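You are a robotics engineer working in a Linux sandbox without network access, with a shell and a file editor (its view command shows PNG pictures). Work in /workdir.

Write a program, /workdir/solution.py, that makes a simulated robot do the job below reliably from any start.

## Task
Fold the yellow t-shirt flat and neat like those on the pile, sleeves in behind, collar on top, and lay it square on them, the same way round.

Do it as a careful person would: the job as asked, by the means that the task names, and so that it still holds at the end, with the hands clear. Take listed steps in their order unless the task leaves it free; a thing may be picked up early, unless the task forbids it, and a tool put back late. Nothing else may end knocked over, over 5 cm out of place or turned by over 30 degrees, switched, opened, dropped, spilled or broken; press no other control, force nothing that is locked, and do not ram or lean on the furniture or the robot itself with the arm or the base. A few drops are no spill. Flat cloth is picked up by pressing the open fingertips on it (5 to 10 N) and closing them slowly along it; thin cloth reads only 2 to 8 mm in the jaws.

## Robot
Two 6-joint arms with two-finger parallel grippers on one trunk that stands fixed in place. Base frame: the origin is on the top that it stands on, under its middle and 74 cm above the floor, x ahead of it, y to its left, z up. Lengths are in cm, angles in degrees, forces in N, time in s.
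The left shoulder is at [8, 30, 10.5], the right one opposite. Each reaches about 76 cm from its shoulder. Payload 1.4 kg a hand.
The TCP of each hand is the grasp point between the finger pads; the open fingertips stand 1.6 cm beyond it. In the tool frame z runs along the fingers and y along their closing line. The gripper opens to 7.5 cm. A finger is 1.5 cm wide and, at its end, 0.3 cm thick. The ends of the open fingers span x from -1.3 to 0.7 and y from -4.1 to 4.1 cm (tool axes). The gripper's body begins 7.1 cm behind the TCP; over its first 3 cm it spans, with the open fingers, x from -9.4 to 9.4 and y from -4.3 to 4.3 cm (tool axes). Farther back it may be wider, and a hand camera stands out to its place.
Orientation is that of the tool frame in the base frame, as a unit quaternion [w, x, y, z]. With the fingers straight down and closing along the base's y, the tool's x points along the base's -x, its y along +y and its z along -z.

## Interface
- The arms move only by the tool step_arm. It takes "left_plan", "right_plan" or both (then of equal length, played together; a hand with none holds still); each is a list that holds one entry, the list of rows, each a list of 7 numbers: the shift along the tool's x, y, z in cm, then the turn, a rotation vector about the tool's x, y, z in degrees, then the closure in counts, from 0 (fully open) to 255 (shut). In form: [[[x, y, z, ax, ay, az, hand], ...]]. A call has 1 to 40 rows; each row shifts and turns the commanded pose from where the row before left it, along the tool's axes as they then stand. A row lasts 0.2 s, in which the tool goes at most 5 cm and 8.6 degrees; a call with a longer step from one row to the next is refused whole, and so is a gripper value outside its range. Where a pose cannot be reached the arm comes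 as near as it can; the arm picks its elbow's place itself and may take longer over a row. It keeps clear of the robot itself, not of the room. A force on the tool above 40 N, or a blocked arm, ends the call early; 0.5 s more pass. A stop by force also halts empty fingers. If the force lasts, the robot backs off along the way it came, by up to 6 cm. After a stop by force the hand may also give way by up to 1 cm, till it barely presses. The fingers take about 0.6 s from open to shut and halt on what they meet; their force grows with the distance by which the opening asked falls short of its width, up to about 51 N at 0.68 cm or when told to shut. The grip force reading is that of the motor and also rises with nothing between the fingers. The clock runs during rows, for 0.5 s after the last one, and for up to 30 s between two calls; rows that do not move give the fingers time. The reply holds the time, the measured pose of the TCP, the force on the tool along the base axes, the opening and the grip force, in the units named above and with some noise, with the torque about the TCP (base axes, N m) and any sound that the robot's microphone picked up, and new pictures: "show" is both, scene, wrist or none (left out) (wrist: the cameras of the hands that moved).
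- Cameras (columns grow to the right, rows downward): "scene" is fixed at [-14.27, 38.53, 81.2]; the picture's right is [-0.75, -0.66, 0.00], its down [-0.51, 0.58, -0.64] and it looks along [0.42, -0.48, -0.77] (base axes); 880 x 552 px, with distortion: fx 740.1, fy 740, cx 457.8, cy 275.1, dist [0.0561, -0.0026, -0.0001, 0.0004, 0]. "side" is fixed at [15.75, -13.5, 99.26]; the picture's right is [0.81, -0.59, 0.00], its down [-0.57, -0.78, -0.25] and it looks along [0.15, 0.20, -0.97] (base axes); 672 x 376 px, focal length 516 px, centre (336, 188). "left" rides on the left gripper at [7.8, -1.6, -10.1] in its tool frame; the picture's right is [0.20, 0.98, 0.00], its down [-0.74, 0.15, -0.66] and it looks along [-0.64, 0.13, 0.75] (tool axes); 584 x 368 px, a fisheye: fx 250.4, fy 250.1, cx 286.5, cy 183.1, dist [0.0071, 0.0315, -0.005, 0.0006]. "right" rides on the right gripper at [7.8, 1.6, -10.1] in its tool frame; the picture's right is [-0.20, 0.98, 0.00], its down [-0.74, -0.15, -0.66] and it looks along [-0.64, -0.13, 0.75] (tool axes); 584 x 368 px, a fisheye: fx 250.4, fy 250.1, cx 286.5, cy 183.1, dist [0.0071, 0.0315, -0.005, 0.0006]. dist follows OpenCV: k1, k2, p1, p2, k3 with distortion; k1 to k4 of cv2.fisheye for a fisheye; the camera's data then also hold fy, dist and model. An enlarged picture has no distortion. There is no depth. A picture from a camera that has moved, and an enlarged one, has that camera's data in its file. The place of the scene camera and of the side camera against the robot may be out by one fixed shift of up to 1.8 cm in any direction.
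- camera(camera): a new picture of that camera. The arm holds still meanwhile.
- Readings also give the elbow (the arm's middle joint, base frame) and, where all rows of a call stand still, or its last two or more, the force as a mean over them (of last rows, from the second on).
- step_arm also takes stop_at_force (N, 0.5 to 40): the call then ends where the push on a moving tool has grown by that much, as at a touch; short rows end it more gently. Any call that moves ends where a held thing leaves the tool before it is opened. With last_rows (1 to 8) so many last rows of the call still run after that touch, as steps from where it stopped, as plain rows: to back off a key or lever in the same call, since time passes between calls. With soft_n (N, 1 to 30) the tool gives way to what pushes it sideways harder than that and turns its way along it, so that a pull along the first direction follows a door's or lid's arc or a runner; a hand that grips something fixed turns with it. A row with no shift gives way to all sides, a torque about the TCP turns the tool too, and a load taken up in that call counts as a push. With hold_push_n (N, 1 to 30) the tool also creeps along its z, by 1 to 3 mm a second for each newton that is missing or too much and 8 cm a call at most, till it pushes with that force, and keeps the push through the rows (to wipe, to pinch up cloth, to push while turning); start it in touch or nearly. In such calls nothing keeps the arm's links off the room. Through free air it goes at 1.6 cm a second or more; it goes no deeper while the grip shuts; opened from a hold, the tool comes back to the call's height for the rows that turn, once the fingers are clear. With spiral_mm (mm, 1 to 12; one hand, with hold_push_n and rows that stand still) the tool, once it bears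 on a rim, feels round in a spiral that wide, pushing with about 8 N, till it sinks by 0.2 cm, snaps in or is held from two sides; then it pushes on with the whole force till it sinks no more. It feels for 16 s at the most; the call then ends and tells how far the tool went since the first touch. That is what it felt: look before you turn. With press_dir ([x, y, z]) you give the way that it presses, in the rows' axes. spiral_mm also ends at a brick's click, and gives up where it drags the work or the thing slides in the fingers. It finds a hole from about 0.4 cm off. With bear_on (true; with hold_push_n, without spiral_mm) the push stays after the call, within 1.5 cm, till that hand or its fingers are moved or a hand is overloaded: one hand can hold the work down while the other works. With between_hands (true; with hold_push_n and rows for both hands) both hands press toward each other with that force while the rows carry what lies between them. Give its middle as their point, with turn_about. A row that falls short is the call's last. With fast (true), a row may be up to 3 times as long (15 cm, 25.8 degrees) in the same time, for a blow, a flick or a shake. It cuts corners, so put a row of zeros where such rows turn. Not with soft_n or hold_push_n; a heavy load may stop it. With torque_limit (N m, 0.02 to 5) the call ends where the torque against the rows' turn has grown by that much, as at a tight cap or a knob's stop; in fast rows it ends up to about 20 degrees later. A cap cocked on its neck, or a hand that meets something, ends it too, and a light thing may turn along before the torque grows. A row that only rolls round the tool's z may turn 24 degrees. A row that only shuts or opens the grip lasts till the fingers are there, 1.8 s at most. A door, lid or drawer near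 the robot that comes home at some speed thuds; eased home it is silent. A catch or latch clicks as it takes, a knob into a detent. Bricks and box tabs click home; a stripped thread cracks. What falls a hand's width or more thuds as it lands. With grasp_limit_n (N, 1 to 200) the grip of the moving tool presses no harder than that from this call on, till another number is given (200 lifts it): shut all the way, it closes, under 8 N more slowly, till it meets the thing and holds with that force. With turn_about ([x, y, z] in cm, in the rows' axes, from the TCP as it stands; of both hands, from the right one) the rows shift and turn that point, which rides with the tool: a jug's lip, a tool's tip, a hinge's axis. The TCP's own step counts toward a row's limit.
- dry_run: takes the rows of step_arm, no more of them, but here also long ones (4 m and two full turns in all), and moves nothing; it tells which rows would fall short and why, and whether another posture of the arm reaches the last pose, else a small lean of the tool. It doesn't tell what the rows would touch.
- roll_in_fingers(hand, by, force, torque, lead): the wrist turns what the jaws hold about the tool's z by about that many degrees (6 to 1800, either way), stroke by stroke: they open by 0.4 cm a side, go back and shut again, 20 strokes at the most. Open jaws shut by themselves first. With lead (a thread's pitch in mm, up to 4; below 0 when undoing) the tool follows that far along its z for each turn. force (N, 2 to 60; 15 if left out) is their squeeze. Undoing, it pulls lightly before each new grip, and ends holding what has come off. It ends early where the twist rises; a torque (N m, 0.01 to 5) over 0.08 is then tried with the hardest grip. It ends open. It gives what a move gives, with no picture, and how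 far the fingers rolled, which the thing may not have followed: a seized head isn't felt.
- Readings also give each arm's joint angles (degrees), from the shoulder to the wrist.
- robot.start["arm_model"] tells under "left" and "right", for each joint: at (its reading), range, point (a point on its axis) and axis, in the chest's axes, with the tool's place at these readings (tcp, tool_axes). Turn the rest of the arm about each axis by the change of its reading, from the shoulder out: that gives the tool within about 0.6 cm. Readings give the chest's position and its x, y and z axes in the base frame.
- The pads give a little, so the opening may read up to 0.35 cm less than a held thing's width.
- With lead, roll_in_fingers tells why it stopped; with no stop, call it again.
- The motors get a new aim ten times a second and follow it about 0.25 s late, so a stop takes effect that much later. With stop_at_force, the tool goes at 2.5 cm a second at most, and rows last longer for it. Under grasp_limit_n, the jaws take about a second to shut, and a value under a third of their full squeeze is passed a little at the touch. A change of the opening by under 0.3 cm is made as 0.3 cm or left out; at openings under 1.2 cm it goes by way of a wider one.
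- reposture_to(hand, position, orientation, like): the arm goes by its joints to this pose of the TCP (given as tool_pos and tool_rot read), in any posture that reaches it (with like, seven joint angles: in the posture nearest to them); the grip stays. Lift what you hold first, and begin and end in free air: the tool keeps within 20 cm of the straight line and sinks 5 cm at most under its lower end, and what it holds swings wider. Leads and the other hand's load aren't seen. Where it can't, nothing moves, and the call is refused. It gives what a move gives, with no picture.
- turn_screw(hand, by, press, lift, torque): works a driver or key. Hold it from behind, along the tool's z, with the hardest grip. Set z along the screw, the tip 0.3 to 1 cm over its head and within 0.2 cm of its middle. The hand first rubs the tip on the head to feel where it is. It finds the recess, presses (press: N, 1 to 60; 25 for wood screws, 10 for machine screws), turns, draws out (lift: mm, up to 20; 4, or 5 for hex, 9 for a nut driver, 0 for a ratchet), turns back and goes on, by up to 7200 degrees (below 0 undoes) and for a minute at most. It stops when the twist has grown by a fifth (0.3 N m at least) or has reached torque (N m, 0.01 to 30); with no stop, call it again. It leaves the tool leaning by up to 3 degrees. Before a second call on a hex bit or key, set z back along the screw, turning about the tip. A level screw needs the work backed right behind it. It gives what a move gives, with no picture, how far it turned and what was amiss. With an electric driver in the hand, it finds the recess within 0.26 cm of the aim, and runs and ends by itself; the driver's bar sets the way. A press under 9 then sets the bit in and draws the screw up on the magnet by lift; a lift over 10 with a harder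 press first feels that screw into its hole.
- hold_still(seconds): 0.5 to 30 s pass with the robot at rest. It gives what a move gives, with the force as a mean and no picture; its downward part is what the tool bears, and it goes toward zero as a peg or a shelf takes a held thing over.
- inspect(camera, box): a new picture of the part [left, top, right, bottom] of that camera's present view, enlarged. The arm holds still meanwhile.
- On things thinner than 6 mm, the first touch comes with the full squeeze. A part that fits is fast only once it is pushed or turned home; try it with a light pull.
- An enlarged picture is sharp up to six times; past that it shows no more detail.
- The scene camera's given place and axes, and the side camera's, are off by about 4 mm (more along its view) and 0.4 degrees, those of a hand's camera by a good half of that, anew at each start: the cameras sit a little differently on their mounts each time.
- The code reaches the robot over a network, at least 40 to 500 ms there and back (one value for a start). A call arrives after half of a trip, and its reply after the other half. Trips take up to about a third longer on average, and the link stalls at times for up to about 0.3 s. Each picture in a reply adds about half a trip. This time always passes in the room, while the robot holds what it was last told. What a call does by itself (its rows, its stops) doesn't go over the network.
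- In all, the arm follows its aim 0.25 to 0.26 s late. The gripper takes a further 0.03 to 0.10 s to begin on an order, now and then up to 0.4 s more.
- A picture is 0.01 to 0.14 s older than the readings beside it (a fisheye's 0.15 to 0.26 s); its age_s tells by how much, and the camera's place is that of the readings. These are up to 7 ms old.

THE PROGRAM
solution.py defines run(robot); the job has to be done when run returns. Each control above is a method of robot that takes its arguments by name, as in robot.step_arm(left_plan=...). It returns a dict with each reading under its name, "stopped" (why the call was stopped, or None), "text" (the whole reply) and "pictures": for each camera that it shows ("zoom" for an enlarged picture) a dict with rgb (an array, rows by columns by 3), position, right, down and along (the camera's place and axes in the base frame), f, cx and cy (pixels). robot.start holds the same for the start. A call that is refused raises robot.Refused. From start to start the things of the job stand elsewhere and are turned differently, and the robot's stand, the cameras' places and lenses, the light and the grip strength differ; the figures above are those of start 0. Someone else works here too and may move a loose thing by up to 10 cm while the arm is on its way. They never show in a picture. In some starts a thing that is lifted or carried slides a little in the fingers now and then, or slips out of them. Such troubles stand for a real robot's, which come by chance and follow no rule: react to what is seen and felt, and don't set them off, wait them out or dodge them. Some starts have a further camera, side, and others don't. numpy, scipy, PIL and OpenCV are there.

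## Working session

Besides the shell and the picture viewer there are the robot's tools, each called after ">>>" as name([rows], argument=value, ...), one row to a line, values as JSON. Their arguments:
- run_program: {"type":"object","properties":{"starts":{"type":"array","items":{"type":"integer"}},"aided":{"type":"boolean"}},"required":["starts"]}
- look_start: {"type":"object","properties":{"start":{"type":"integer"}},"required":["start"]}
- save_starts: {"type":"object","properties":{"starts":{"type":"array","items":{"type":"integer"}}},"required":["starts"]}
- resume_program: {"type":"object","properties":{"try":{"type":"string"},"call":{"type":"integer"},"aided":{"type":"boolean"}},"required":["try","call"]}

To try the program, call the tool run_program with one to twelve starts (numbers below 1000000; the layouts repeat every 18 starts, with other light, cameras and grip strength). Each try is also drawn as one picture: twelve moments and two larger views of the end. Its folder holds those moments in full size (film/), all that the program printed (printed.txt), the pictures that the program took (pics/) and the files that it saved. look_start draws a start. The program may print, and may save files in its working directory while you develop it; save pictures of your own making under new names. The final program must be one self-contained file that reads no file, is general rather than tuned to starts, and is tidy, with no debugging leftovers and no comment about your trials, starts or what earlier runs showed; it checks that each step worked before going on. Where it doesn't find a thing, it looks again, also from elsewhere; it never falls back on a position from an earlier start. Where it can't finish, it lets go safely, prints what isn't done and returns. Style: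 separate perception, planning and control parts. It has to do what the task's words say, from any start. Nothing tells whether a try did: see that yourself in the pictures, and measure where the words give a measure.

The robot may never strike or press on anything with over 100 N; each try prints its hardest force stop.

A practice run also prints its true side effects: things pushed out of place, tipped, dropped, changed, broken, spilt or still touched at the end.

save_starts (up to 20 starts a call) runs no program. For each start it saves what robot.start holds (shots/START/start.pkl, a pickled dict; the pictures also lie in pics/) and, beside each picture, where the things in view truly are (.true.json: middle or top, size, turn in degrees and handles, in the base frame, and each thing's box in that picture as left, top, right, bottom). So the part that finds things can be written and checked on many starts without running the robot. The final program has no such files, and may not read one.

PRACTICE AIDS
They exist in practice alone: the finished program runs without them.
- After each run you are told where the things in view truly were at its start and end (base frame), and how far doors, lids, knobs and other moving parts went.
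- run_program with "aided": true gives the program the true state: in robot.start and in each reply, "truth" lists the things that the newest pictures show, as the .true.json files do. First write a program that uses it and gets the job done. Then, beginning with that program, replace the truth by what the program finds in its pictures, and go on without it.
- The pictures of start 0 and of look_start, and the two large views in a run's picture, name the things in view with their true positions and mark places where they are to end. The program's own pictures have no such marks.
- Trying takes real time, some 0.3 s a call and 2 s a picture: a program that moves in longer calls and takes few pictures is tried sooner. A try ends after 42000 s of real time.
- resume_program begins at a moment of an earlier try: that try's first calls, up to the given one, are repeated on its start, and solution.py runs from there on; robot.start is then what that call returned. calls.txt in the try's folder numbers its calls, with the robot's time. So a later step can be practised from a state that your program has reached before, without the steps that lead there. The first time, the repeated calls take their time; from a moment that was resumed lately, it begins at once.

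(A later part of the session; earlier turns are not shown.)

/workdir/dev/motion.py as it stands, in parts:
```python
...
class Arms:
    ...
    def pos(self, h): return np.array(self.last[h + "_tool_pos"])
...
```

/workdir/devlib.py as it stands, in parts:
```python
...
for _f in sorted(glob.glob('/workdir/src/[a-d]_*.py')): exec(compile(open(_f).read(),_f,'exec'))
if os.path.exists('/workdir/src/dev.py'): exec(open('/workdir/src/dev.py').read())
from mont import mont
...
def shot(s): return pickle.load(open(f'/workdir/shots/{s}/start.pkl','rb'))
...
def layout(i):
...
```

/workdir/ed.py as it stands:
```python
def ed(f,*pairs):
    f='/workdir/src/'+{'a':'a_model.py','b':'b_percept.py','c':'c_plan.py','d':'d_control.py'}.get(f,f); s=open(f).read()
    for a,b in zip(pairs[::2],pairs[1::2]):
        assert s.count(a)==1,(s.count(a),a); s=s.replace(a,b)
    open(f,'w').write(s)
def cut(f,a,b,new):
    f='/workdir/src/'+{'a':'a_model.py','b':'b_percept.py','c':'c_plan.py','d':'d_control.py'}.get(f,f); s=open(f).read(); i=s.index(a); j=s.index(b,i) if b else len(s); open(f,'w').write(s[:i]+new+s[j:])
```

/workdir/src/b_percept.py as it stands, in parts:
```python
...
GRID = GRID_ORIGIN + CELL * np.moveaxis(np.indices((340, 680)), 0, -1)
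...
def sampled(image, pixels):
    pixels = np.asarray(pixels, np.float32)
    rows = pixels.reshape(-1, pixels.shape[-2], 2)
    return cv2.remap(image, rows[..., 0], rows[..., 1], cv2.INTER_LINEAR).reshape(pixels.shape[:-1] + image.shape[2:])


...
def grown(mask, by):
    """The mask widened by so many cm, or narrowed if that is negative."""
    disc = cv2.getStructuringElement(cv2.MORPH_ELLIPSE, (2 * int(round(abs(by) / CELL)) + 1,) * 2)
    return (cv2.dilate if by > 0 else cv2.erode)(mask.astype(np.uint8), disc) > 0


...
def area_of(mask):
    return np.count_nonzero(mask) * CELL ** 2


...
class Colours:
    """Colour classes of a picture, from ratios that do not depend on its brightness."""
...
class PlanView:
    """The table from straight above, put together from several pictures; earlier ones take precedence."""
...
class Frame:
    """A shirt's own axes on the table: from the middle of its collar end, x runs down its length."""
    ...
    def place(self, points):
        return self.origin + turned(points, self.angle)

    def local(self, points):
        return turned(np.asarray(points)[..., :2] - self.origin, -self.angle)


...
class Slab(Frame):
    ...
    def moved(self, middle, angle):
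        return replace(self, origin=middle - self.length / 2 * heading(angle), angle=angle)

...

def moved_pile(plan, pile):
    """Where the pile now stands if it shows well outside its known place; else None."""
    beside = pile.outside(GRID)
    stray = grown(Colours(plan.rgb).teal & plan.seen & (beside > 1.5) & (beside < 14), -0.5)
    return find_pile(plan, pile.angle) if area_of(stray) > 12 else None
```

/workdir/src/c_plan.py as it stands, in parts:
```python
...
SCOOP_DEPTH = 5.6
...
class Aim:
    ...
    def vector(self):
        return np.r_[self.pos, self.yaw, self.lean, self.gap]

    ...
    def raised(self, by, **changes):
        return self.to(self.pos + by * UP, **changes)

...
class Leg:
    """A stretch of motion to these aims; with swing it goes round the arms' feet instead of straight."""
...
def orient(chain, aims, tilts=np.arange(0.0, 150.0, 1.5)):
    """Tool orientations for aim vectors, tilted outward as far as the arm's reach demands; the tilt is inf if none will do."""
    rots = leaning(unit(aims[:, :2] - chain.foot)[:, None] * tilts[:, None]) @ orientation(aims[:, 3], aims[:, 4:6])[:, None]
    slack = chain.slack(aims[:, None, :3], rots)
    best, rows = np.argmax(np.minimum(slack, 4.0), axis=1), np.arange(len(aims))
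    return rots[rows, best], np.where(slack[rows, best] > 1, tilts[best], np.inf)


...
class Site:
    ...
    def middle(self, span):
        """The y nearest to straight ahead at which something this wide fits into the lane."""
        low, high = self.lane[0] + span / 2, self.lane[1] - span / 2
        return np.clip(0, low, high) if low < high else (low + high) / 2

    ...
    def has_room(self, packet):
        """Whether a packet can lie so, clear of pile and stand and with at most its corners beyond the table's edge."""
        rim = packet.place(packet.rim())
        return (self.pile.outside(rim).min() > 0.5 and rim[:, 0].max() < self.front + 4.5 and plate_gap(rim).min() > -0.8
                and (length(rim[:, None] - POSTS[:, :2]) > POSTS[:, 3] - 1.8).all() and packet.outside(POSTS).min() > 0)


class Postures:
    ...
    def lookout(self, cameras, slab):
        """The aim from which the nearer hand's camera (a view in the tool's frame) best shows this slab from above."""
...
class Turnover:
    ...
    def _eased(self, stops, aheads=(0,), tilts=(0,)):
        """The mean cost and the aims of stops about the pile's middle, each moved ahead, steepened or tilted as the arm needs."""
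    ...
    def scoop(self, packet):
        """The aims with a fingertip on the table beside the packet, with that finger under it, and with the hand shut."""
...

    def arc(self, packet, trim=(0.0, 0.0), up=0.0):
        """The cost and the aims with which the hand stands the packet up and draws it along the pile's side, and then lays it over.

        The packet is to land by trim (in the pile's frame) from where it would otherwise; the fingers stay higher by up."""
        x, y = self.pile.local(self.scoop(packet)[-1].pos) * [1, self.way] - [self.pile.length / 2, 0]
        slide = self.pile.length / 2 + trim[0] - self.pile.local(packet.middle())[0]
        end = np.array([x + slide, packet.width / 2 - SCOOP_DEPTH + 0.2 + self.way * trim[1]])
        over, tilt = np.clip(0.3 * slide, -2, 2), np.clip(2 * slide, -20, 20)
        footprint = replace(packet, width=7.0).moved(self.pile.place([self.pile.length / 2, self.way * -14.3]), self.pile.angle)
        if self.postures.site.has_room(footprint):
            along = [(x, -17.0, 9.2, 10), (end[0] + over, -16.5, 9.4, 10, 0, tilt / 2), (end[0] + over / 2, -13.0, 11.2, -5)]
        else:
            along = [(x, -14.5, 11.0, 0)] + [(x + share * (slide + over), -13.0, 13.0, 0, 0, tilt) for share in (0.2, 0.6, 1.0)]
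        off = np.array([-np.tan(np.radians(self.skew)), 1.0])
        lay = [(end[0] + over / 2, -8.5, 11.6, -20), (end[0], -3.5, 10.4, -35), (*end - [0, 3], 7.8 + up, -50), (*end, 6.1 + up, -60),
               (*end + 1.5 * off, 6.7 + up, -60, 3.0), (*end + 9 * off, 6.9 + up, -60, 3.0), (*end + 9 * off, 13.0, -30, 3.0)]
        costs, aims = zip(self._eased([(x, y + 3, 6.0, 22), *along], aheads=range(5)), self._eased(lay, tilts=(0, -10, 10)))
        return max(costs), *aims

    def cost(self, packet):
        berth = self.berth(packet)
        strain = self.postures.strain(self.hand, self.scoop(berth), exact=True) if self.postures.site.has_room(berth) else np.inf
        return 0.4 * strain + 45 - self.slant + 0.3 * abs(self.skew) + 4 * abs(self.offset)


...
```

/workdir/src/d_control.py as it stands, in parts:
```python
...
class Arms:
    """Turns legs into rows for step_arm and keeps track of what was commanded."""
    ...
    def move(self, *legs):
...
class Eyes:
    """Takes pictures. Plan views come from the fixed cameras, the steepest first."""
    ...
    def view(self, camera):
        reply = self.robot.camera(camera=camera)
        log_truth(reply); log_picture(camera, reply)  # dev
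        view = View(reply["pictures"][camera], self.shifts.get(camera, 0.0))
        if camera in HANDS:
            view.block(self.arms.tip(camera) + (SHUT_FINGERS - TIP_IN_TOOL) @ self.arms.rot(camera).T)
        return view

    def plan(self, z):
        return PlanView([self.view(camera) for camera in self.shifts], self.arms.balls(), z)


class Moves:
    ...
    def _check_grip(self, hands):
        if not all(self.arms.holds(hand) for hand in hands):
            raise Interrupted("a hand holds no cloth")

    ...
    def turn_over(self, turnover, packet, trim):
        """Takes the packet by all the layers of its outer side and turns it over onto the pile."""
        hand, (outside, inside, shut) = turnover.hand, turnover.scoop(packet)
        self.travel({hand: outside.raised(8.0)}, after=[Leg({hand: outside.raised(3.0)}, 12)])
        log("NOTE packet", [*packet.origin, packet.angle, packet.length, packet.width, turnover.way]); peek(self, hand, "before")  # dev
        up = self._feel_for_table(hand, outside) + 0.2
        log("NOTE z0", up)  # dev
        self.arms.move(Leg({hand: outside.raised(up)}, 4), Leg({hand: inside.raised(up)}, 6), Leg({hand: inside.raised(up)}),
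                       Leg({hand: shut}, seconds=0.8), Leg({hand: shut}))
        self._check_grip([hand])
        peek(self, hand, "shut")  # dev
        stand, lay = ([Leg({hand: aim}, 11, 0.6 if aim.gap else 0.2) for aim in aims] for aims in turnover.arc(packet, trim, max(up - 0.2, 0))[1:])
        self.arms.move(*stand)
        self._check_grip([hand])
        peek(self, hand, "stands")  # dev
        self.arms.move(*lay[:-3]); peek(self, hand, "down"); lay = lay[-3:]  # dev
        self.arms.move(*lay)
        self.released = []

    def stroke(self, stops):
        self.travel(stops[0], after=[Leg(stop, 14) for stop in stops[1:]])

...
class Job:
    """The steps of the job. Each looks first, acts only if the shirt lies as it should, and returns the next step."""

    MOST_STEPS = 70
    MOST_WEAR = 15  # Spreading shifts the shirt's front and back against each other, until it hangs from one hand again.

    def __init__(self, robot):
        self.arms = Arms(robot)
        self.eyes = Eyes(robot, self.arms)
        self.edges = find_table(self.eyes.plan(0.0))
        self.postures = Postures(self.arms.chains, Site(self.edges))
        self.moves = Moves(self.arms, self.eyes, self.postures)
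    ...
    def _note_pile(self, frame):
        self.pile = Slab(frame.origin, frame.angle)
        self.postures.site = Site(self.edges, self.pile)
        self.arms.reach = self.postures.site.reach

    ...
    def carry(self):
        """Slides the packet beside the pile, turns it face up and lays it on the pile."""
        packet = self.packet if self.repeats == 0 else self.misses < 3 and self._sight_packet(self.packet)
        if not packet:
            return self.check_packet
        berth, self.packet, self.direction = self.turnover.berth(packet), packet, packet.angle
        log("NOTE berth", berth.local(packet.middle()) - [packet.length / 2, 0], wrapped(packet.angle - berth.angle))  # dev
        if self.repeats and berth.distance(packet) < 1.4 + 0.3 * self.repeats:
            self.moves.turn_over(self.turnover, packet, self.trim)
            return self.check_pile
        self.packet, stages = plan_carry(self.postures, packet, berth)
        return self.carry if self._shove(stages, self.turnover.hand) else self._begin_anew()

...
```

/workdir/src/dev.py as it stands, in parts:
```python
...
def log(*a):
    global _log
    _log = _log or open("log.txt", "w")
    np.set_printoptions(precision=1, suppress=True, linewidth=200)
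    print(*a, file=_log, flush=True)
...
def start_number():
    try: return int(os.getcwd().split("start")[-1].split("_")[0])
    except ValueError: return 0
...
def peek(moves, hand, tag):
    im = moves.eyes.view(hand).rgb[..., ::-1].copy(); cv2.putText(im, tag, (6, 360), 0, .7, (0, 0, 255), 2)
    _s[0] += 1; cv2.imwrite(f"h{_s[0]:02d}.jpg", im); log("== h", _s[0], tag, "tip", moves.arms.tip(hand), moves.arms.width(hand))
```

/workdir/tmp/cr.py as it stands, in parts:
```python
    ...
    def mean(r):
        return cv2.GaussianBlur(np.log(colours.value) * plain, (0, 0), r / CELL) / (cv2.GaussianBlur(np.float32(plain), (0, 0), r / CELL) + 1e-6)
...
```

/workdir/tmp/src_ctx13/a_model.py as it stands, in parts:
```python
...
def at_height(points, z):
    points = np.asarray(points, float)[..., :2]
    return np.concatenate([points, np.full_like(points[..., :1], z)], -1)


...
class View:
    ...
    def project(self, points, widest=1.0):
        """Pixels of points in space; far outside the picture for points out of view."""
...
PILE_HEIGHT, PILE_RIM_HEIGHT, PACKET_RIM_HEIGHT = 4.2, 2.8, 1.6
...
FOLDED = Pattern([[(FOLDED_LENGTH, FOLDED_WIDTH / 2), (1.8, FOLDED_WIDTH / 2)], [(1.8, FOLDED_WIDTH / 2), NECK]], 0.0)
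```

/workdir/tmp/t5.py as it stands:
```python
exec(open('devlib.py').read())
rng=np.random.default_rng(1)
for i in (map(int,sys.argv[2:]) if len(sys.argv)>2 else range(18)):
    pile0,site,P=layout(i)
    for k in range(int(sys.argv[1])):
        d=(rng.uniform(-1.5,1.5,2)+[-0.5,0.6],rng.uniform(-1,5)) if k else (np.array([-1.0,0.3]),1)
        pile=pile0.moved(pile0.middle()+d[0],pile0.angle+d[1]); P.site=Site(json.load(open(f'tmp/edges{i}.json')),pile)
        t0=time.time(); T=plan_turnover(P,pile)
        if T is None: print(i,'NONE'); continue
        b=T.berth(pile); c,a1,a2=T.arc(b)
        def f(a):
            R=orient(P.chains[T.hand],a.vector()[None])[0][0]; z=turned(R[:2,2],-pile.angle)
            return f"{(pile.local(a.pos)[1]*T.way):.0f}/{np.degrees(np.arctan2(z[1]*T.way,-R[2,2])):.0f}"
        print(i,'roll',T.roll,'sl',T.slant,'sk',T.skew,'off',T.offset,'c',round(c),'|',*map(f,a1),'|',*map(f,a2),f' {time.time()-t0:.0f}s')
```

```bash
cd /workdir && ls exp; cat exp/resume.py; grep -n "" runs/040_start79/calls.txt | sed -n '/ 21[0-9]\./,$p' | cut -c1-110 | head -50; sed -n '/STEP check_packet/,/NOTE packet/p' runs/040_start79/log.txt | cut -c1-170 | grep -v picture | tail -42
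```

```text
a.py
base.py
cal.py
first.py
hang.py
lib.py
page.py
repo.py
resume.py
set.py

import pickle
_run = run
def first_step(job):
    for h in HANDS:
        a = Aim(np.array([31.0, SIDE[h] * 42.0, 14.0]), SIDE[h] * -10.0, gap=4.5); R = orient(job.arms.chains[h], a.vector()[None])[0][0]
        if length(job.arms.tip(h) - a.pos) < 2: job.arms.aim[h], job.arms.sent[h] = a, (a.pos - R @ TIP_IN_TOOL, R)
    if FIRST in ("carry", "square_up"): job.survey()
    else:
        job.edges = find_table(job.eyes.plan(0.0)); job._note_pile(true_pile())
    c = np.array(TRUTH["own_corners"])[:2, :2].mean(0)
    job.direction = DIRECTION if DIRECTION is not None else angle_of(c - np.array(TRUTH["neck"][:2]))
    return getattr(job, FIRST)
def run(robot):
    if "arm_model" not in robot.start: robot.start["arm_model"] = pickle.load(open("/workdir/shots/0/start.pkl", "rb"))["arm_model"]
    pics = {}
    for c in ("side", "scene"):
        r = robot.camera(camera=c); log_truth(r); pics[c] = r["pictures"][c]
    robot.start["pictures"] = pics
    _run(robot)
CAP = 0
117:117 210.5 s step_arm
118:118 213.2 s step_arm
119:119 213.3 s camera
120:120 214.8 s step_arm
121:121 216.3 s step_arm
122:122 217.5 s step_arm
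123:123 219.1 s step_arm
124:124 221.0 s step_arm
125:125 221.1 s camera
126:126 223.7 s step_arm
127:127 223.8 s camera
128:128 225.2 s step_arm
129:129 226.2 s step_arm
130:130 227.2 s step_arm
131:131 228.1 s step_arm
132:132 229.1 s step_arm
133:133 230.2 s step_arm
134:134 234.2 s step_arm
135:135 234.3 s camera
136:136 238.6 s step_arm
137:137 238.7 s camera
138:138 241.3 s step_arm
139:139 241.4 s camera
140:140 244.0 s step_arm
141:141 246.8 s step_arm
142:142 246.9 s camera
143:143 247.2 s camera
NOTE berth [  6.3 -10. ] 47.51207049435118
t=205.6 rows 7 sim 2.3 real 2 
    left aim [ 21.2  12.5   5.8 -34.    0.    0.    7.5] err [-0.5  0.4  0.6] w 7.49 F [-0.1, 0.0, 0.4]
t=207.2 rows 5 sim 1.6 real 11 
    left aim [ 21.2  12.5  -0.2 -34.    0.    0.    7.5] err [-0.4  0.2  0.9] w 7.49 F [-0.1, -0.5, 7.6]
      truth [[14.9, 15.9, 1.3], [20.4, 5.7, 1.4], [20.5, 16.9, 0.8], [23.1, 10.3, 0.6]] neck [14.6, 9.3, 0.2] open 0.29 top 4.3
t=208.9 rows 6 sim 1.7 real 34 
    left aim [ 19.9  23.8   0.1 -85.3   0.    0.    7.5] err [ 1.  -1.1  0.5] w 7.49 F [-0.3, -3.3, 5.7]
      truth [[18.5, 28.5, 1.3], [15.8, 17.3, 1.4], [23.4, 25.5, 0.8], [20.7, 18.9, 0.7]] neck [13.8, 23.9, 0.2] open 0.29 top 4.3
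t=210.5 rows 5 sim 1.6 real 27 
    left aim [ 19.5  24.    7.9 -85.3   0.    0.    7.5] err [ 0.4  0.  -0.5] w 7.49 F [-0.3, 1.2, -1.5]
      truth [[17.9, 29.7, 1.3], [15.2, 18.1, 1.5], [22.6, 26.6, 1.0], [20.2, 19.9, 0.7]] neck [13.2, 24.7, 0.2] open 0.29 top 4.1
STEP carry 210.5
t=213.2 rows 10 sim 2.7 real 2 
    left aim [21.  17.9  8.  68.  -3.8 -9.3  0. ] err [ 0.4  0.1 -0. ] w 0.0 F [2.1, -0.3, 0.5]
NOTE relocate 0.7 1.05
   slab [12.7 23.4] -14.4 close 22.5x18.9 tp-2.1 sk-0.4 ov0.3 f0.93 c-0.4
== s21 close []
   ON PILE [[23.8, -17.2], [26.2, -28.9], [29.3, -18.0], [30.0, -25.1], [21.6, -23.7]] {'centre': [24.9, 21.1, 1.1], 'corners': [[11.3, 16.3, 0.5], [31.1, 9.5, 2.6], [37.
NOTE berth [ 2.6 -3.3] 7.659014198795944
t=214.8 rows 3 sim 1.6 real 1 
    left aim [22.8 20.2  5.9 29.7  0.   0.   7.5] err [-0.6  0.   0.4] w 7.49 F [0.1, 0.7, 0.6]
t=216.3 rows 5 sim 1.5 real 13 
    left aim [22.8 20.2 -0.1 29.7  0.   0.   7.5] err [-0.2 -0.   1. ] w 7.45 F [-0.5, 2.1, 8.1]
      truth [[17.9, 29.7, 1.3], [15.3, 18.2, 1.5], [22.6, 26.6, 0.9], [20.2, 19.9, 0.6]] neck [13.2, 24.7, 0.2] open 0.29 top 3.9
t=217.5 rows 3 sim 1.2 real 26 
    left aim [21.6 24.4  0.  21.5  0.   0.   7.5] err [ 0.8 -1.3  0.8] w 7.45 F [2.0, -3.5, 8.0]
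      truth [[18.7, 32.6, 1.3], [15.0, 21.5, 1.5], [23.0, 29.1, 0.9], [20.0, 22.7, 0.5]] neck [13.6, 28.2, 0.2] open 0.3 top 4.1
t=219.1 rows 5 sim 1.6 real 28 
    left aim [21.4 24.4  8.  21.5  0.   0.   7.5] err [ 0.9 -0.3 -0.5] w 7.49 F [0.2, 0.2, -2.0]
      truth [[18.6, 33.6, 1.3], [14.5, 22.6, 1.5], [22.8, 30.0, 1.0], [19.6, 23.7, 0.6]] neck [13.3, 29.4, 0.2] open 0.29 top 4.0
STEP carry 219.1
t=221.0 rows 6 sim 1.9 real 1 
    left aim [21.  20.9  8.  68.  -3.8 -9.3  0. ] err [ 0.6  0.2 -0. ] w 0.0 F [2.9, -0.3, 0.6]
NOTE relocate 0.66 1.2
   slab [12.9 28.3] -22.9 close 22.5x18.9 tp-2.1 sk-0.4 ov0.3 f0.93 c-0.4
== s22 close []
   ON PILE [[22.8, -13.4], [23.7, -25.1], [28.1, -14.9], [27.9, -21.9], [19.7, -19.4]] {'centre': [24.4, 24.1, 1.1], 'corners': [[10.3, 21.2, 0.5], [28.8, 11.7, 2.6], [37
NOTE berth [ 1.  -0.4] -0.85808753598576
t=223.7 rows 9 sim 2.7 real 2 
    left aim [ 19.7  15.3   5.7 -22.9  17.5  41.5   7.5] err [ 0.   0.5 -0.2] w 7.49 F [-1.8, 2.6, -0.8]
NOTE packet [np.float64(12.920178153303498), np.float64(28.253442954557904), np.float64(-22.88682000111436), np.float64(22.460280976252374), np.float64(18.895870713931227
```

```bash
cd /workdir && cat > tmp/e3.py <<'EOF'
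from ed import *
ed('b','''def moved_pile(plan, pile):''','''def pile_slide(plan, pile, side):
    """How far the top of the pile has slid toward this side, judged by as much of that edge as shows."""
    x, y = np.moveaxis(pile.local(GRID) * [1, side] - [pile.length / 2, pile.width / 2], -1, 0)
    teal = grown(grown(Colours(plan.rgb).teal & plan.seen, -0.25), 0.25) & (abs(x) < 7.5) & (abs(y) < 5)
    return np.clip(np.sort(y[teal])[-20] + 0.9, 0, 3) if area_of(teal) > 4 else 0.0


def moved_pile(plan, pile):''')
cut('c','    def arc(self, packet','    def cost(self, packet)','''    def arc(self, packet, trim=(0.0, 0.0), up=0.0):
        """The cost and the aims with which the hand stands the packet up and draws it along the pile's side, lays it over, and leaves.

        The packet is to land by trim (in the pile's frame) from where it would otherwise; the fingers stay higher by up.
        Its lower edge trails as it is drawn along, so the hand goes over the mark and comes back."""
        x, y = self.pile.local(self.scoop(packet)[-1].pos) * [1, self.way] - [self.pile.length / 2, 0]
        slide = self.pile.length / 2 + trim[0] - self.pile.local(packet.middle())[0]
        end = np.array([x + slide, packet.width / 2 - SCOOP_DEPTH + self.way * trim[1]])
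        over, tilt = np.clip(0.3 * slide, -2, 2), np.clip(2 * slide, -20, 20)
        footprint = replace(packet, width=7.0).moved(self.pile.place([self.pile.length / 2, self.way * -14.3]), self.pile.angle)
        if self.postures.site.has_room(footprint):
            along = [(x, -17.0, 9.2, 10), (end[0] + over, -16.5, 9.4, 10, 0, tilt / 2), (end[0] + over / 2, -13.0, 11.2, -5)]
        else:
            z, over = VARIANT[0], np.clip(0.4 * slide, VARIANT[1], 2)
            along = [(x, -14.5, 11.0, 0), *((x + share * (slide + over), -13.0, z, 0, 0, tilt) for share in (0.2, 0.5, 0.75, 1.0)),
                     (end[0] + np.clip(over, -1, 1), -13.0, z, 0)]
        off = np.array([-np.tan(np.radians(self.skew)), 1.0])
        lay = [(along[-1][0], -8.5, 11.6, -20), (end[0], -3.5, 10.4, -35), (*end - [0, 3], 7.8 + up, -50), (*end, 6.1 + up, -60)]
        leave = [(*end + 1.5 * off, 6.7 + up, -60, 3.0), (*end + 9 * off, 6.9 + up, -60, 3.0), (*end + 9 * off, 13.0, -30, 3.0)]
        costs, aims = zip(self._eased([(x, y + 3, 6.0, 22), *along], aheads=range(5)), self._eased(lay + leave, tilts=(0, -10, 10)))
        return max(costs), aims[0], aims[1][:len(lay)], aims[1][len(lay):]

''')
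cut('d','        stand, lay = ([Leg(','    def stroke(self','''        arc = partial(turnover.arc, packet, up=max(up - 0.2, 0))
        for aims in arc(trim)[1:3]:
            for aim in aims[:-1] if len(aims) > 5 else []: self.arms.move(Leg({hand: aim}, 11)); self.eyes.view(hand); aims = aims[-1:]  # dev
            self.arms.move(*(Leg({hand: aim}, 11) for aim in aims))
            self._check_grip([hand])
            peek(self, hand, "stands" if aims[-1].pos[2] > 9 else "down")  # dev
        slide = turnover.way * pile_slide(PlanView([self.eyes.view(hand)], [], PILE_RIM_HEIGHT), turnover.pile, turnover.way)
        log("NOTE slide", slide)  # dev
        *_, lay, leave = arc(trim + [0, slide])
        self.arms.move(Leg({hand: lay[-1].raised(0.3 * abs(slide))}, 6), *(Leg({hand: aim}, 11, 0.6) for aim in leave))
        self.released = []
        return Frame(turnover.pile.place([0, slide]), turnover.pile.angle)

''')
ed('d','''turns it over onto the pile."""
        hand, (outside''','''turns it over onto the pile. Returns where that now stands."""
        hand, (outside''','self.moves.turn_over(self.turnover, packet, self.trim)','self._note_pile(self.moves.turn_over(self.turnover, packet, self.trim))')
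open('src/dev.py','a').write('VARIANT = [(11.5, -7), (13.0, -7), (10.5, -7)][start_number() // 18 % 3]\n')
EOF
PYTHONPATH=. python tmp/e3.py && python build.py && python tmp/t5.py 4 7 9 && cat > tmp/t8.py <<'EOF'
exec(open('devlib.py').read())
for i in range(18):
    pile,site,P=layout(i); st=shot(i)
    class R:
        start=st
        def camera(camera): return st
    arms=Arms(R); eyes=Eyes(R,arms); t0=time.time()
    (hand,aim),=P.lookout(eyes.on_hands,pile).items(); rot=orient(P.chains[hand],aim.vector()[None])[0][0]
    v=eyes.on_hands[hand].moved(0.0,rot,aim.pos)
    cov=[(sampled(v.clear,v.project(at_height(pile.place(FOLDED.middle+k*(FOLDED.points-FOLDED.middle)),6.0))[None])>0.99).mean().round(2) for k in (1.0,1.2,1.4)]
    print(i,hand,aim.vector(),'cam',pile.local(v.pos)-FOLDED.middle,v.pos[2].round(),'cov',*cov,f'{time.time()-t0:.1f}s')
EOF
cd /workdir && python tmp/t8.py
```

```text
93
2.9 3.1 runs/041_start93 ['s10', 'side'] [ 6.   6.   5.9  5.8  5.7  5.6  5.5  5.5  5.4  5.   4.7  4.5  4.4  4.4  4.   3.5  2.9  3.3  4.8  6.4  8.3 10.5 12.3 14.1 16.3 18.7] .6 real 44 
3.7 3.6 runs/041_start107 ['s07', 'side'] [ 5.3  5.2  5.1  4.9  4.8  4.7  4.5  4.5  4.5  4.5  4.3  4.   3.8  3.8  3.8  3.7  3.9  4.   4.3  4.6  5.6  7.1  9.  11.3 14.3 17.7] 8 real 52 
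4.3 2.1 runs/041_start94 ['s11', 'side'] [ 5.2  5.1  5.   4.9  4.8  4.6  4.5  4.4  4.3  5.4  6.8  8.4 10.  10.  10.6 11.7 13.5 14.8 16.1 17.6 18.8 19.9 21.  22.  23.2 24.6] .1 real 50 
4.5 2.3 runs/041_start92 ['s06', 'corner'] [ 5.6  5.5  5.4  5.3  5.2  5.   4.9  4.7  4.6  4.5  4.8  5.6  7.   7.   7.9  9.  10.7 12.1 13.7 15.4 16.6 17.5 18.4 19.2 20.1 20.9] 3 real 26 
4.8 3.2 runs/041_start117 ['s19', 'side'] [ 5.5  5.4  5.4  5.3  5.2  5.1  5.   4.9  4.9  4.8  4.8  5.6  6.6  6.6  7.3  8.2  9.7 11.3 12.6 14.5 15.9 16.7 17.8 18.7 19.8 20.9] .1 real 39 
5.2 3.8 runs/041_start97 ['s08', 'side'] [ 5.6  5.6  5.5  5.4  5.3  5.2  5.2  5.3  5.5  5.7  5.7  5.5  5.5  5.5  5.5  6.4  7.1  7.3  7.5  8.   8.7  9.9 11.3 13.1 15.5 18.2] 5 real 46 
5.2 4.6 runs/041_start94 ['s09', 'shoulder'] [ 5.2  5.4  5.6  5.7  5.8  6.   6.2  6.6  7.1  7.7  8.   8.2  8.6  8.6  8.8  9.2 10.  11.  10.9 10.1 10.5 11.6 13.1 14.4 15.9 17.7] 2.7 real 62 
5.6 4.2 runs/041_start97 ['s07', 'corner'] [ 7.2  7.2  7.1  6.9  6.8  6.6  6.5  6.3  6.1  5.9  5.7  5.6  5.9  5.9  6.3  7.   8.1  9.5 11.2 13.  15.  16.5 17.6 18.5 19.5 20.4] 1 real 25 
6.0 10.7 runs/041_start107 ['s14', 'corner'] [ 7.4  7.4  7.3  7.1  7.   6.8  6.6  6.4  6.2  6.1  6.   6.1  6.2  6.2  6.7  7.1  7.8  8.7 10.  11.5 12.4 13.5 14.5 15.8 17.  18.3] .3 real 38 
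6.0 1.6 runs/041_start117 ['s06', 'side'] [ 6.1  6.1  6.1  6.   6.   6.   6.   6.   6.   6.2  6.6  7.4  8.6  8.6  9.   9.9 11.5 12.6 14.5 16.1 17.1 18.  19.1 20.2 21.4 22.6] 4 real 34 
6.3 6.9 runs/041_start94 ['s23', 'shoulder'] [ 6.3  6.5  6.8  7.   7.3  7.6  8.   8.1  8.3  8.6  9.   9.5 10.1 10.1 10.3 10.9 11.2 11.4 10.6 10.5 11.7 13.2 14.9 16.8 18.5 20.6] 1.5 real 13 stopped in row 5 (right hand): the arm was blocked; the commanded pose is now the measur
6.5 4.1 runs/041_start95 ['s09', 'corner'] [ 8.5  8.4  8.3  8.2  8.   7.9  7.7  7.5  7.3  7.   6.8  6.6  6.5  6.5  7.   8.1  9.1 10.9 12.6 14.3 16.1 17.5 18.5 19.4 20.4 21.2] 1 real 38 
7.0 2.1 runs/041_start104 ['s07', 'corner'] [ 8.3  8.2  8.1  8.   7.9  7.7  7.5  7.4  7.2  7.   7.2  7.8  8.7  8.7  9.3 10.3 11.4 13.  14.6 16.4 18.  18.9 19.9 20.9 21.9 22.9] 5 real 29 
7.2 1.8 runs/041_start115 ['s07', 'corner'] [ 8.4  8.3  8.2  8.1  8.   7.8  7.7  7.5  7.4  7.2  7.5  7.9  8.6  8.6  9.3 10.1 11.1 12.8 14.7 16.2 18.  19.1 20.1 21.1 22.1 23.1] 2 real 23 
8.1 1.5 runs/041_start94 ['s22', 'side'] 3.5 real 13 
6.0 1.6 runs/041_start117 ['s06', 'side'] 4 real 34 
11.3 1.7 runs/041_start115 ['s09', 'side'] 1 real 33 
7.2 1.8 runs/041_start115 ['s07', 'corner'] 2 real 23 
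12.2 1.9 runs/041_start93 ['s09', 'corner'] .4 real 47 
25.4 1.9 runs/041_start94 ['s21', 'corner'] .7 real 18 
7.0 2.1 runs/041_start104 ['s07', 'corner'] 5 real 29 
4.3 2.1 runs/041_start94 ['s11', 'side'] .1 real 50 Traceback (most recent call last):
  File "/workdir/tmp/t5.py", line 10, in <module>
    b=T.berth(pile); c,a1,a2=T.arc(b)
                     ^^^^^^^
ValueError: too many values to unpack (expected 3)
```

```bash
cd /workdir && sed -i 's/c,a1,a2=T.arc(b)/c,a1,a2,a3=T.arc(b); a2=a2+a3/' tmp/t5.py && python tmp/t5.py 4 7 9; cat > tmp/t8.py <<'EOF'
exec(open('devlib.py').read())
for i in range(18):
    pile,site,P=layout(i); st=shot(i)
    class R:
        start=st
        def camera(camera): return st
    arms=Arms(R); eyes=Eyes(R,arms); t0=time.time()
    (hand,aim),=P.lookout(eyes.on_hands,pile).items(); rot=orient(P.chains[hand],aim.vector()[None])[0][0]
    v=eyes.on_hands[hand].moved(0.0,rot,aim.pos)
    cov=[(sampled(v.clear,v.project(at_height(pile.place(FOLDED.middle+k*(FOLDED.points-FOLDED.middle)),6.0))[None])>0.99).mean().round(2) for k in (1.0,1.2,1.4)]
    print(i,hand,aim.vector(),'cam',pile.local(v.pos)-FOLDED.middle,v.pos[2].round(),'cov',*cov,f'{time.time()-t0:.1f}s')
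EOF
python tmp/t8.py
```

```text
7 roll 1 sl 45 sk 0 off 19.5 c 15 | -23/32 -14/0 -13/-2 -9/13 -9/10 -10/0 -9/5 | -8/5 -3/-5 1/-17 4/-20 5/-17 13/-10 13/0  5s
7 roll 1 sl 45 sk 0 off 19.5 c 11 | -23/47 -15/0 -13/4 -10/10 -9/0 -12/-5 -10/5 | -8/0 -4/-10 1/-17 4/-19 5/-15 13/-9 13/5  5s
7 roll 1 sl 45 sk 0 off 18.0 c 12 | -23/32 -14/0 -13/-0 -9/10 -9/8 -9/-0 -9/3 | -8/3 -3/-10 1/-17 4/-19 5/-17 13/-10 13/0  5s
7 roll 1 sl 45 sk 0 off 18.0 c 12 | -23/37 -15/0 -13/-0 -9/10 -9/8 -10/-0 -9/3 | -8/5 -3/-10 1/-17 4/-19 5/-17 13/-10 13/0  6s
9 roll -1 sl 45 sk 0 off -18.0 c 6 | -23/52 -15/0 -13/9 -13/7 -11/8 -11/5 -11/3 | -9/0 -4/-10 1/-15 4/-17 5/-15 13/-9 13/5  6s
9 roll -1 sl 45 sk 0 off -19.5 c 9 | -23/42 -15/0 -13/6 -11/8 -9/5 -9/-0 -10/3 | -9/0 -4/-10 1/-17 4/-19 5/-15 13/-9 13/5  5s
9 roll -1 sl 45 sk 0 off -18.0 c 8 | -23/42 -14/0 -13/6 -12/6 -10/10 -9/5 -10/3 | -8/0 -4/-10 1/-17 4/-19 5/-15 13/-9 13/5  5s
9 roll -1 sl 45 sk 0 off -18.0 c 6 | -23/62 -14/0 -13/12 -13/8 -12/10 -11/5 -12/3 | -8/0 -3/-10 1/-15 4/-17 5/-15 13/-5 13/5  5s
0 left [ 27.4  56.1  34.4 124.8  45.   15.    0. ] cam [ 0.2 -4. ] 45.0 cov 1.0 1.0 0.9 0.2s
1 left [ 28.9  38.2  34.6 121.9  45.   15.    0. ] cam [-4.9 -7.5] 45.0 cov 1.0 1.0 1.0 0.1s
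2 left [ 30.5  57.2  35.1 117.3  45.   15.    0. ] cam [ 5.5 -7.1] 45.0 cov 1.0 0.96 0.86 0.1s
3 left [ 24.3  60.4  33.  139.6  45.   15.    0. ] cam [-3.9  1.5] 45.0 cov 1.0 1.0 0.95 0.1s
4 left [ 34.3  48.1  33.2 116.2  45.    0.    0. ] cam [ 0. -0.] 45.0 cov 1.0 0.95 0.88 0.1s
5 left [ 20.7  58.4  34.8 140.6  30.   30.    0. ] cam [ 5.1 -7.4] 45.0 cov 1.0 1.0 0.9 0.1s
6 left [ 21.2  59.6  33.4 156.8  30.   30.    0. ] cam [0. 0.] 45.0 cov 1.0 1.0 0.93 0.1s
7 left [ 12.8  50.9  34.8 173.6  15.   45.    0. ] cam [ 7.  -5.6] 45.0 cov 1.0 1.0 0.84 0.2s
8 left [ 28.6  54.8  33.8 131.   45.   15.    0. ] cam [-5.2 -2.3] 45.0 cov 1.0 1.0 0.98 0.1s
9 right [  10.1  -52.8   36.  -161.6   15.   -45.     0. ] cam [ -9.  -11.5] 45.0 cov 1.0 1.0 0.94 0.1s
10 left [ 28.1  49.3  34.  128.   45.   15.    0. ] cam [-0.2 -4. ] 45.0 cov 1.0 1.0 0.86 0.1s
11 left [ 31.2  40.7  33.2 116.6  45.    0.    0. ] cam [0. 0.] 45.0 cov 1.0 1.0 0.93 0.1s
12 left [ 13.8  56.3  35.5 -23.2   0.   45.    0. ] cam [-13.2  -6.2] 45.0 cov 1.0 1.0 0.96 0.1s
13 left [ 30.6  41.9  33.1 117.9  45.    0.    0. ] cam [-4.1  1.3] 45.0 cov 1.0 1.0 0.88 0.1s
14 left [ 24.4  54.5  34.1 127.7  45.   15.    0. ] cam [-1.3 -4.3] 45.0 cov 1.0 0.94 0.85 0.2s
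15 left [ 27.9  49.4  34.8 120.   45.   15.    0. ] cam [-1.3 -7.9] 45.0 cov 1.0 1.0 0.93 0.1s
16 left [ 33.6  40.5  33.9 108.2  45.    0.    0. ] cam [ 0.3 -4. ] 45.0 cov 1.0 1.0 0.91 0.1s
17 left [ 23.   62.4  33.3 157.5  30.   30.    0. ] cam [-0. -0.] 45.0 cov 1.0 1.0 0.95 0.1s
```

```bash
cd /workdir && sed -i 's/^CAP, REDO = .*/CAP, REDO = 350, False/' src/dev.py && sed -i 's/MOST_STEPS = 70/MOST_STEPS = 100/' src/d_control.py && python build.py && (timeout 280 python fake.py 8 heap,up,first,strip,pack,piled 2>&1 | tail -12 & timeout 280 python fake.py 9 heap,up,first,strip,pack,piled 2>&1 | tail -12; wait); tail -12 tmp/fake_start9/log.txt | cut -c1-200
```

```text
t 25.2 left WALL 59.7
t 25.2 right WALL 59.7
shove left [19. 12. -0.] [16. 11. -0.] 7
shove right [ 18. -15.  -0.] [ 18. -16.  -0.] 7
shove left [26. 11. -0.] [38. 15. -1.] -26
shove right [ 28. -16.  -0.] [ 28. -10.  -0.] -26
t 68.6 right WALL 59.9
shove left [34. 12. -1.] [38. 23. -1.] 97
shove left [40. 23. -1.] [39. 30. -1.] 45
shove left [37. 28. -1.] [37. 31. -1.] 0
shove left [17. 12. -0.] [15. 16.  0.] -6
shove right [ 18. -15.  -0.] [ 13. -11.  -0.] -6
shove left [25. 16. -0.] [28. 10. -0.] 26
shove right [ 23. -11.  -0.] [ 38. -15.  -1.] 26
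shove right [ 31. -13.  -0.] [ 27. -34.  -0.] 80
shove right [ 29. -32.  -0.] [ 22. -32.   0.] -1
t=129.4 rows 11 sim 2.8 real 0 
    right aim [  9.6 -68.5  13.    4.8   0.4  -5.    3. ] err [0. 0. 0.] w 3.0 F [0.1, -1.0, -1.0]
STEP check_pile 129.4
t=132.4 rows 12 sim 3.0 real 0 
    right aim [  10.1  -52.8   35.9 -161.7   15.   -45.     0. ] err [0. 0. 0.] w 0.0 F [0.1, -1.0, -1.0]
      picture 48 right t=None
   slab [ 18.5 -54.3] 184.9 laid [ 0.2 -0.6] 0 P33 22.7x18.6 tp0.0 sk0.2 ov0.2 f0.98 c0.0
== s17 laid [ 0.2 -0.6] 0 P33 []
   ON PILE [[-4.3, -39.7], [-4.5, -38.9], [-8.7, -43.4], [-3.0, -30.2], [-11.0, -36.1]] {'centre': [20.6, -13.6, 3.6], 'corners': [[31.8, -12.9, 0.2], [16.2, -2.2, 0.2], [12.4, -16.4, 1.1], [20.6, -23
NOTE edges [ 0.3 -0.5  0.3 -0.7] creases 0.0 flaw 0.27
      picture 49 right t=None
== h 5 laid tip [ 10.2 -52.8  35.9] 0.0
```

>>> run_program(starts=[133,151,169,187,205,223,135,153,171,121,130,122], aided=true)

```text
start 133: the program ran to its end; ended at 315 s after 172 calls; force stops 0; side effects: none; picture: runs/043_start133/film.png
truly, at the start (base frame, cm): yellow t-shirt middle [19.2, 14.5, 3.6], its own corners (two of the hem, then the upper outer ends) [[19.7, 15.4, 2.4], [19.1, 16.0, 0.1], [17.9, 9.9, 0.1], [15.8, 24.2, 0.1]], the middle of its top edge [12.2, 15.0, 0.5], 18% lying open; folded teal t-shirt middle [14.0, 50.5, 3.1], turned 65.0 degrees; folded red t-shirt middle [14.6, 50.7, 1.0], turned 63.0 degrees
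truly, at the end (base frame, cm): yellow t-shirt middle [15.5, 50.9, 5.6], its own corners (two of the hem, then the upper outer ends) [[5.1, 44.9, 4.3], [7.2, 57.8, 4.6], [10.5, 47.6, 5.3], [12.1, 52.5, 5.6]], the middle of its top edge [5.4, 52.6, 4.3], 27% lying open; folded teal t-shirt middle [13.9, 50.6, 3.1], turned 64.0 degrees; folded red t-shirt middle [14.6, 50.7, 1.0], turned 63.0 degrees
Not done: cap.

start 151: the program ran to its end; ended at 487 s after 270 calls; force stops 0; side effects: none; picture: runs/043_start151/film.png
truly, at the start (base frame, cm): yellow t-shirt middle [19.2, 14.5, 3.6], its own corners (two of the hem, then the upper outer ends) [[19.7, 15.4, 2.4], [19.1, 16.0, 0.1], [17.9, 9.9, 0.1], [15.8, 24.2, 0.1]], the middle of its top edge [12.2, 15.0, 0.5], 18% lying open; folded teal t-shirt middle [14.0, 50.5, 3.1], turned 65.0 degrees; folded red t-shirt middle [14.6, 50.7, 1.0], turned 63.0 degrees
truly, at the end (base frame, cm): yellow t-shirt middle [15.7, 53.7, 5.7], its own corners (two of the hem, then the upper outer ends) [[5.7, 49.2, 5.2], [8.1, 61.7, 4.7], [10.3, 53.3, 5.1], [14.8, 59.3, 5.1]], the middle of its top edge [4.2, 54.4, 4.3], 26% lying open; folded teal t-shirt middle [13.4, 53.1, 3.1], turned 45.0 degrees; folded red t-shirt middle [14.6, 50.8, 1.0], turned 62.0 degrees

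start 169: the program ran to its end; ended at 319 s after 155 calls; force stops 0; side effects: none; picture: runs/043_start169/film.png
truly, at the start (base frame, cm): yellow t-shirt middle [19.2, 14.5, 3.6], its own corners (two of the hem, then the upper outer ends) [[19.7, 15.4, 2.4], [19.1, 16.0, 0.1], [17.9, 9.9, 0.1], [15.8, 24.2, 0.1]], the middle of its top edge [12.2, 15.0, 0.5], 18% lying open; folded teal t-shirt middle [14.0, 50.5, 3.1], turned 65.0 degrees; folded red t-shirt middle [14.6, 50.7, 1.0], turned 63.0 degrees
truly, at the end (base frame, cm): yellow t-shirt middle [15.6, 50.4, 5.4], its own corners (two of the hem, then the upper outer ends) [[5.0, 46.5, 4.8], [7.5, 58.3, 4.9], [11.5, 47.9, 4.7], [12.8, 52.5, 5.6]], the middle of its top edge [5.9, 51.4, 4.7], 29% lying open; folded teal t-shirt middle [14.0, 50.5, 3.1], turned 65.0 degrees; folded red t-shirt middle [14.6, 50.7, 1.0], turned 63.0 degrees
Not done: cap.

start 187: the program ran to its end; ended at 366 s after 190 calls; force stops 0; side effects: none; picture: runs/043_start187/film.png
truly, at the start (base frame, cm): yellow t-shirt middle [19.2, 14.5, 3.6], its own corners (two of the hem, then the upper outer ends) [[19.7, 15.4, 2.4], [19.1, 16.0, 0.1], [17.9, 9.9, 0.1], [15.8, 24.2, 0.1]], the middle of its top edge [12.2, 15.0, 0.5], 18% lying open; folded teal t-shirt middle [14.0, 50.5, 3.1], turned 65.0 degrees; folded red t-shirt middle [14.6, 50.7, 1.0], turned 63.0 degrees
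truly, at the end (base frame, cm): yellow t-shirt middle [15.7, 53.1, 5.3], its own corners (two of the hem, then the upper outer ends) [[2.2, 52.9, 3.7], [9.9, 60.9, 5.2], [12.3, 51.5, 4.7], [15.4, 57.2, 6.1]], the middle of its top edge [6.0, 57.2, 4.8], 27% lying open; folded teal t-shirt middle [13.0, 54.4, 3.1], turned 19.0 degrees; folded red t-shirt middle [14.5, 50.8, 1.0], turned 61.0 degrees; sun cap middle [-13.0, 64.0, 4.7], turned 160.0 degrees

start 205: the program ran to its end; ended at 334 s after 186 calls; force stops 0; side effects: none; picture: runs/043_start205/film.png
truly, at the start (base frame, cm): yellow t-shirt middle [19.2, 14.5, 3.6], its own corners (two of the hem, then the upper outer ends) [[19.7, 15.4, 2.4], [19.1, 16.0, 0.1], [17.9, 9.9, 0.1], [15.8, 24.2, 0.1]], the middle of its top edge [12.2, 15.0, 0.5], 18% lying open; folded teal t-shirt middle [14.0, 50.5, 3.1], turned 65.0 degrees; folded red t-shirt middle [14.6, 50.7, 1.0], turned 63.0 degrees
truly, at the end (base frame, cm): yellow t-shirt middle [15.7, 50.3, 5.4], its own corners (two of the hem, then the upper outer ends) [[5.7, 49.5, 4.3], [9.6, 57.2, 4.8], [11.5, 47.4, 5.1], [12.0, 54.4, 5.3]], the middle of its top edge [4.6, 52.4, 4.3], 29% lying open; folded teal t-shirt middle [13.4, 51.2, 3.1], turned 57.0 degrees; folded red t-shirt middle [14.6, 50.7, 1.0], turned 62.0 degrees
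Not done: cap.

start 223: the program ran to its end; ended at 288 s after 168 calls; force stops 0; side effects: none; picture: runs/043_start223/film.png
truly, at the start (base frame, cm): yellow t-shirt middle [19.2, 14.5, 3.6], its own corners (two of the hem, then the upper outer ends) [[19.7, 15.4, 2.4], [19.1, 16.0, 0.1], [17.9, 9.9, 0.1], [15.8, 24.2, 0.1]], the middle of its top edge [12.2, 15.0, 0.5], 18% lying open; folded teal t-shirt middle [14.0, 50.5, 3.1], turned 65.0 degrees; folded red t-shirt middle [14.6, 50.7, 1.0], turned 63.0 degrees
truly, at the end (base frame, cm): yellow t-shirt middle [17.5, 53.5, 5.1], its own corners (two of the hem, then the upper outer ends) [[6.4, 49.9, 4.7], [10.0, 61.9, 4.7], [13.0, 52.0, 4.7], [15.2, 57.5, 5.7]], the middle of its top edge [6.3, 56.0, 4.3], 29% lying open; folded teal t-shirt middle [13.2, 54.6, 3.1], turned 26.0 degrees; folded red t-shirt middle [14.4, 51.0, 1.0], turned 60.0 degrees; sun cap middle [-13.0, 64.0, 4.7], turned 160.0 degrees

start 135: the program ran to its end; ended at 281 s after 143 calls; force stops 0; side effects: none; picture: runs/043_start135/film.png
truly, at the start (base frame, cm): yellow t-shirt middle [20.6, -13.6, 3.6], its own corners (two of the hem, then the upper outer ends) [[19.7, -14.2, 2.4], [20.0, -15.0, 0.1], [23.8, -10.1, 0.1], [19.3, -23.8, 0.1]], the middle of its top edge [26.7, -17.2, 0.5], 18% lying open; sun cap middle [43.0, -64.0, 4.7], turned -20.0 degrees; folded teal t-shirt middle [7.5, -55.1, 3.1], turned -85.0 degrees; folded red t-shirt middle [7.7, -55.7, 1.0], turned -88.0 degrees
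truly, at the end (base frame, cm): yellow t-shirt middle [6.7, -56.4, 5.4], its own corners (two of the hem, then the upper outer ends) [[13.9, -46.9, 4.2], [15.9, -58.6, 4.9], [7.7, -51.6, 5.1], [9.9, -60.4, 5.6]], the middle of its top edge [18.1, -52.7, 4.4], 28% lying open; sun cap middle [43.0, -64.0, 4.7], turned -20.0 degrees; folded teal t-shirt middle [7.9, -58.2, 3.1], turned -81.0 degrees; folded red t-shirt middle [7.7, -55.8, 1.0], turned -88.0 degrees
Not done: cap.

start 153: the program ran to its end; ended at 274 s after 151 calls; force stops 0; side effects: none; picture: runs/043_start153/film.png
truly, at the start (base frame, cm): yellow t-shirt middle [20.6, -13.6, 3.6], its own corners (two of the hem, then the upper outer ends) [[19.7, -14.2, 2.4], [20.0, -15.0, 0.1], [23.8, -10.1, 0.1], [19.3, -23.8, 0.1]], the middle of its top edge [26.7, -17.2, 0.5], 18% lying open; sun cap middle [43.0, -64.0, 4.7], turned -20.0 degrees; folded teal t-shirt middle [7.5, -55.1, 3.1], turned -85.0 degrees; folded red t-shirt middle [7.7, -55.7, 1.0], turned -88.0 degrees
truly, at the end (base frame, cm): yellow t-shirt middle [6.7, -56.9, 5.4], its own corners (two of the hem, then the upper outer ends) [[16.5, -49.2, 4.5], [15.4, -60.4, 4.8], [8.7, -52.4, 4.8], [8.5, -60.3, 5.7]], the middle of its top edge [18.2, -55.9, 4.3], 28% lying open; sun cap middle [43.0, -64.0, 4.7], turned -20.0 degrees; folded teal t-shirt middle [7.5, -55.1, 3.1], turned -85.0 degrees; folded red t-shirt middle [7.7, -55.7, 1.0], turned -88.0 degrees
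Not done: cap.

start 171: the program ran to its end; ended at 263 s after 145 calls; force stops 0; side effects: none; picture: runs/043_start171/film.png
truly, at the start (base frame, cm): yellow t-shirt middle [20.6, -13.6, 3.6], its own corners (two of the hem, then the upper outer ends) [[19.7, -14.2, 2.4], [20.0, -15.0, 0.1], [23.8, -10.1, 0.1], [19.3, -23.8, 0.1]], the middle of its top edge [26.7, -17.2, 0.5], 18% lying open; sun cap middle [43.0, -64.0, 4.7], turned -20.0 degrees; folded teal t-shirt middle [7.5, -55.1, 3.1], turned -85.0 degrees; folded red t-shirt middle [7.7, -55.7, 1.0], turned -88.0 degrees
truly, at the end (base frame, cm): yellow t-shirt middle [6.5, -55.3, 5.5], its own corners (two of the hem, then the upper outer ends) [[14.4, -46.7, 5.1], [14.7, -59.0, 4.6], [9.1, -50.7, 4.8], [9.7, -59.2, 5.6]], the middle of its top edge [18.4, -52.7, 4.3], 29% lying open; folded teal t-shirt middle [7.5, -55.1, 3.1], turned -85.0 degrees; folded red t-shirt middle [7.7, -55.7, 1.0], turned -88.0 degrees

start 121: the program ran to its end; ended at 297 s after 157 calls; force stops 0; side effects: none; picture: runs/043_start121/film.png
truly, at the start (base frame, cm): yellow t-shirt middle [25.9, 9.7, 3.6], its own corners (two of the hem, then the upper outer ends) [[26.0, 10.7, 2.4], [25.2, 11.0, 0.1], [26.3, 4.9, 0.1], [19.2, 17.5, 0.1]], the middle of its top edge [19.1, 7.6, 0.5], 18% lying open; folded teal t-shirt middle [30.0, 35.5, 3.1], turned 110.0 degrees; folded red t-shirt middle [29.7, 36.1, 1.0], turned 107.0 degrees
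truly, at the end (base frame, cm): yellow t-shirt middle [30.6, 37.6, 5.4], its own corners (two of the hem, then the upper outer ends) [[22.3, 29.4, 4.7], [20.5, 37.8, 5.7], [29.4, 33.0, 4.9], [27.5, 39.2, 5.4]], the middle of its top edge [21.4, 33.5, 4.8], 28% lying open; folded teal t-shirt middle [29.9, 35.6, 3.1], turned 110.0 degrees; folded red t-shirt middle [29.7, 36.1, 1.0], turned 107.0 degrees; sun cap middle [-8.0, 59.0, 4.7], turned 160.0 degrees
Not done: cap.

start 130: the program ran to its end; ended at 323 s after 158 calls; force stops 0; side effects: none; picture: runs/043_start130/film.png
truly, at the start (base frame, cm): yellow t-shirt middle [22.9, 13.6, 3.6], its own corners (two of the hem, then the upper outer ends) [[23.3, 14.5, 2.4], [22.6, 15.0, 0.1], [22.1, 8.8, 0.1], [18.4, 22.8, 0.1]], the middle of its top edge [15.8, 13.2, 0.5], 18% lying open; folded teal t-shirt middle [29.6, 41.6, 3.1], turned 61.0 degrees; folded red t-shirt middle [30.3, 41.8, 1.0], turned 59.0 degrees
truly, at the end (base frame, cm): yellow t-shirt middle [31.0, 41.7, 5.3], its own corners (two of the hem, then the upper outer ends) [[20.7, 44.5, 4.8], [25.6, 50.9, 4.9], [26.3, 39.6, 5.5], [30.9, 47.9, 5.1]], the middle of its top edge [20.7, 46.0, 4.5], 28% lying open; folded teal t-shirt middle [29.6, 41.6, 3.1], turned 61.0 degrees; folded red t-shirt middle [30.3, 41.8, 1.0], turned 59.0 degrees; sun cap middle [-8.0, 59.0, 4.7], turned 160.0 degrees
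Not done: cap.

start 122: the program ran to its end; ended at 275 s after 140 calls; force stops 0; side effects: none; picture: runs/043_start122/film.png
truly, at the start (base frame, cm): yellow t-shirt middle [27.5, 13.2, 3.6], its own corners (two of the hem, then the upper outer ends) [[28.0, 14.1, 2.4], [27.3, 14.7, 0.1], [26.5, 8.5, 0.1], [23.6, 22.6, 0.1]], the middle of its top edge [20.5, 13.3, 0.5], 18% lying open; folded teal t-shirt middle [21.2, 49.9, 3.1], turned 103.0 degrees; folded red t-shirt middle [21.0, 50.1, 1.0], turned 101.0 degrees
truly, at the end (base frame, cm): yellow t-shirt middle [22.2, 52.0, 5.4], its own corners (two of the hem, then the upper outer ends) [[14.1, 44.3, 4.3], [12.6, 52.2, 5.2], [19.8, 46.8, 5.0], [18.8, 55.0, 6.1]], the middle of its top edge [11.4, 49.2, 4.5], 28% lying open; folded teal t-shirt middle [20.6, 51.5, 3.1], turned 102.0 degrees; folded red t-shirt middle [21.0, 50.1, 1.0], turned 101.0 degrees
```

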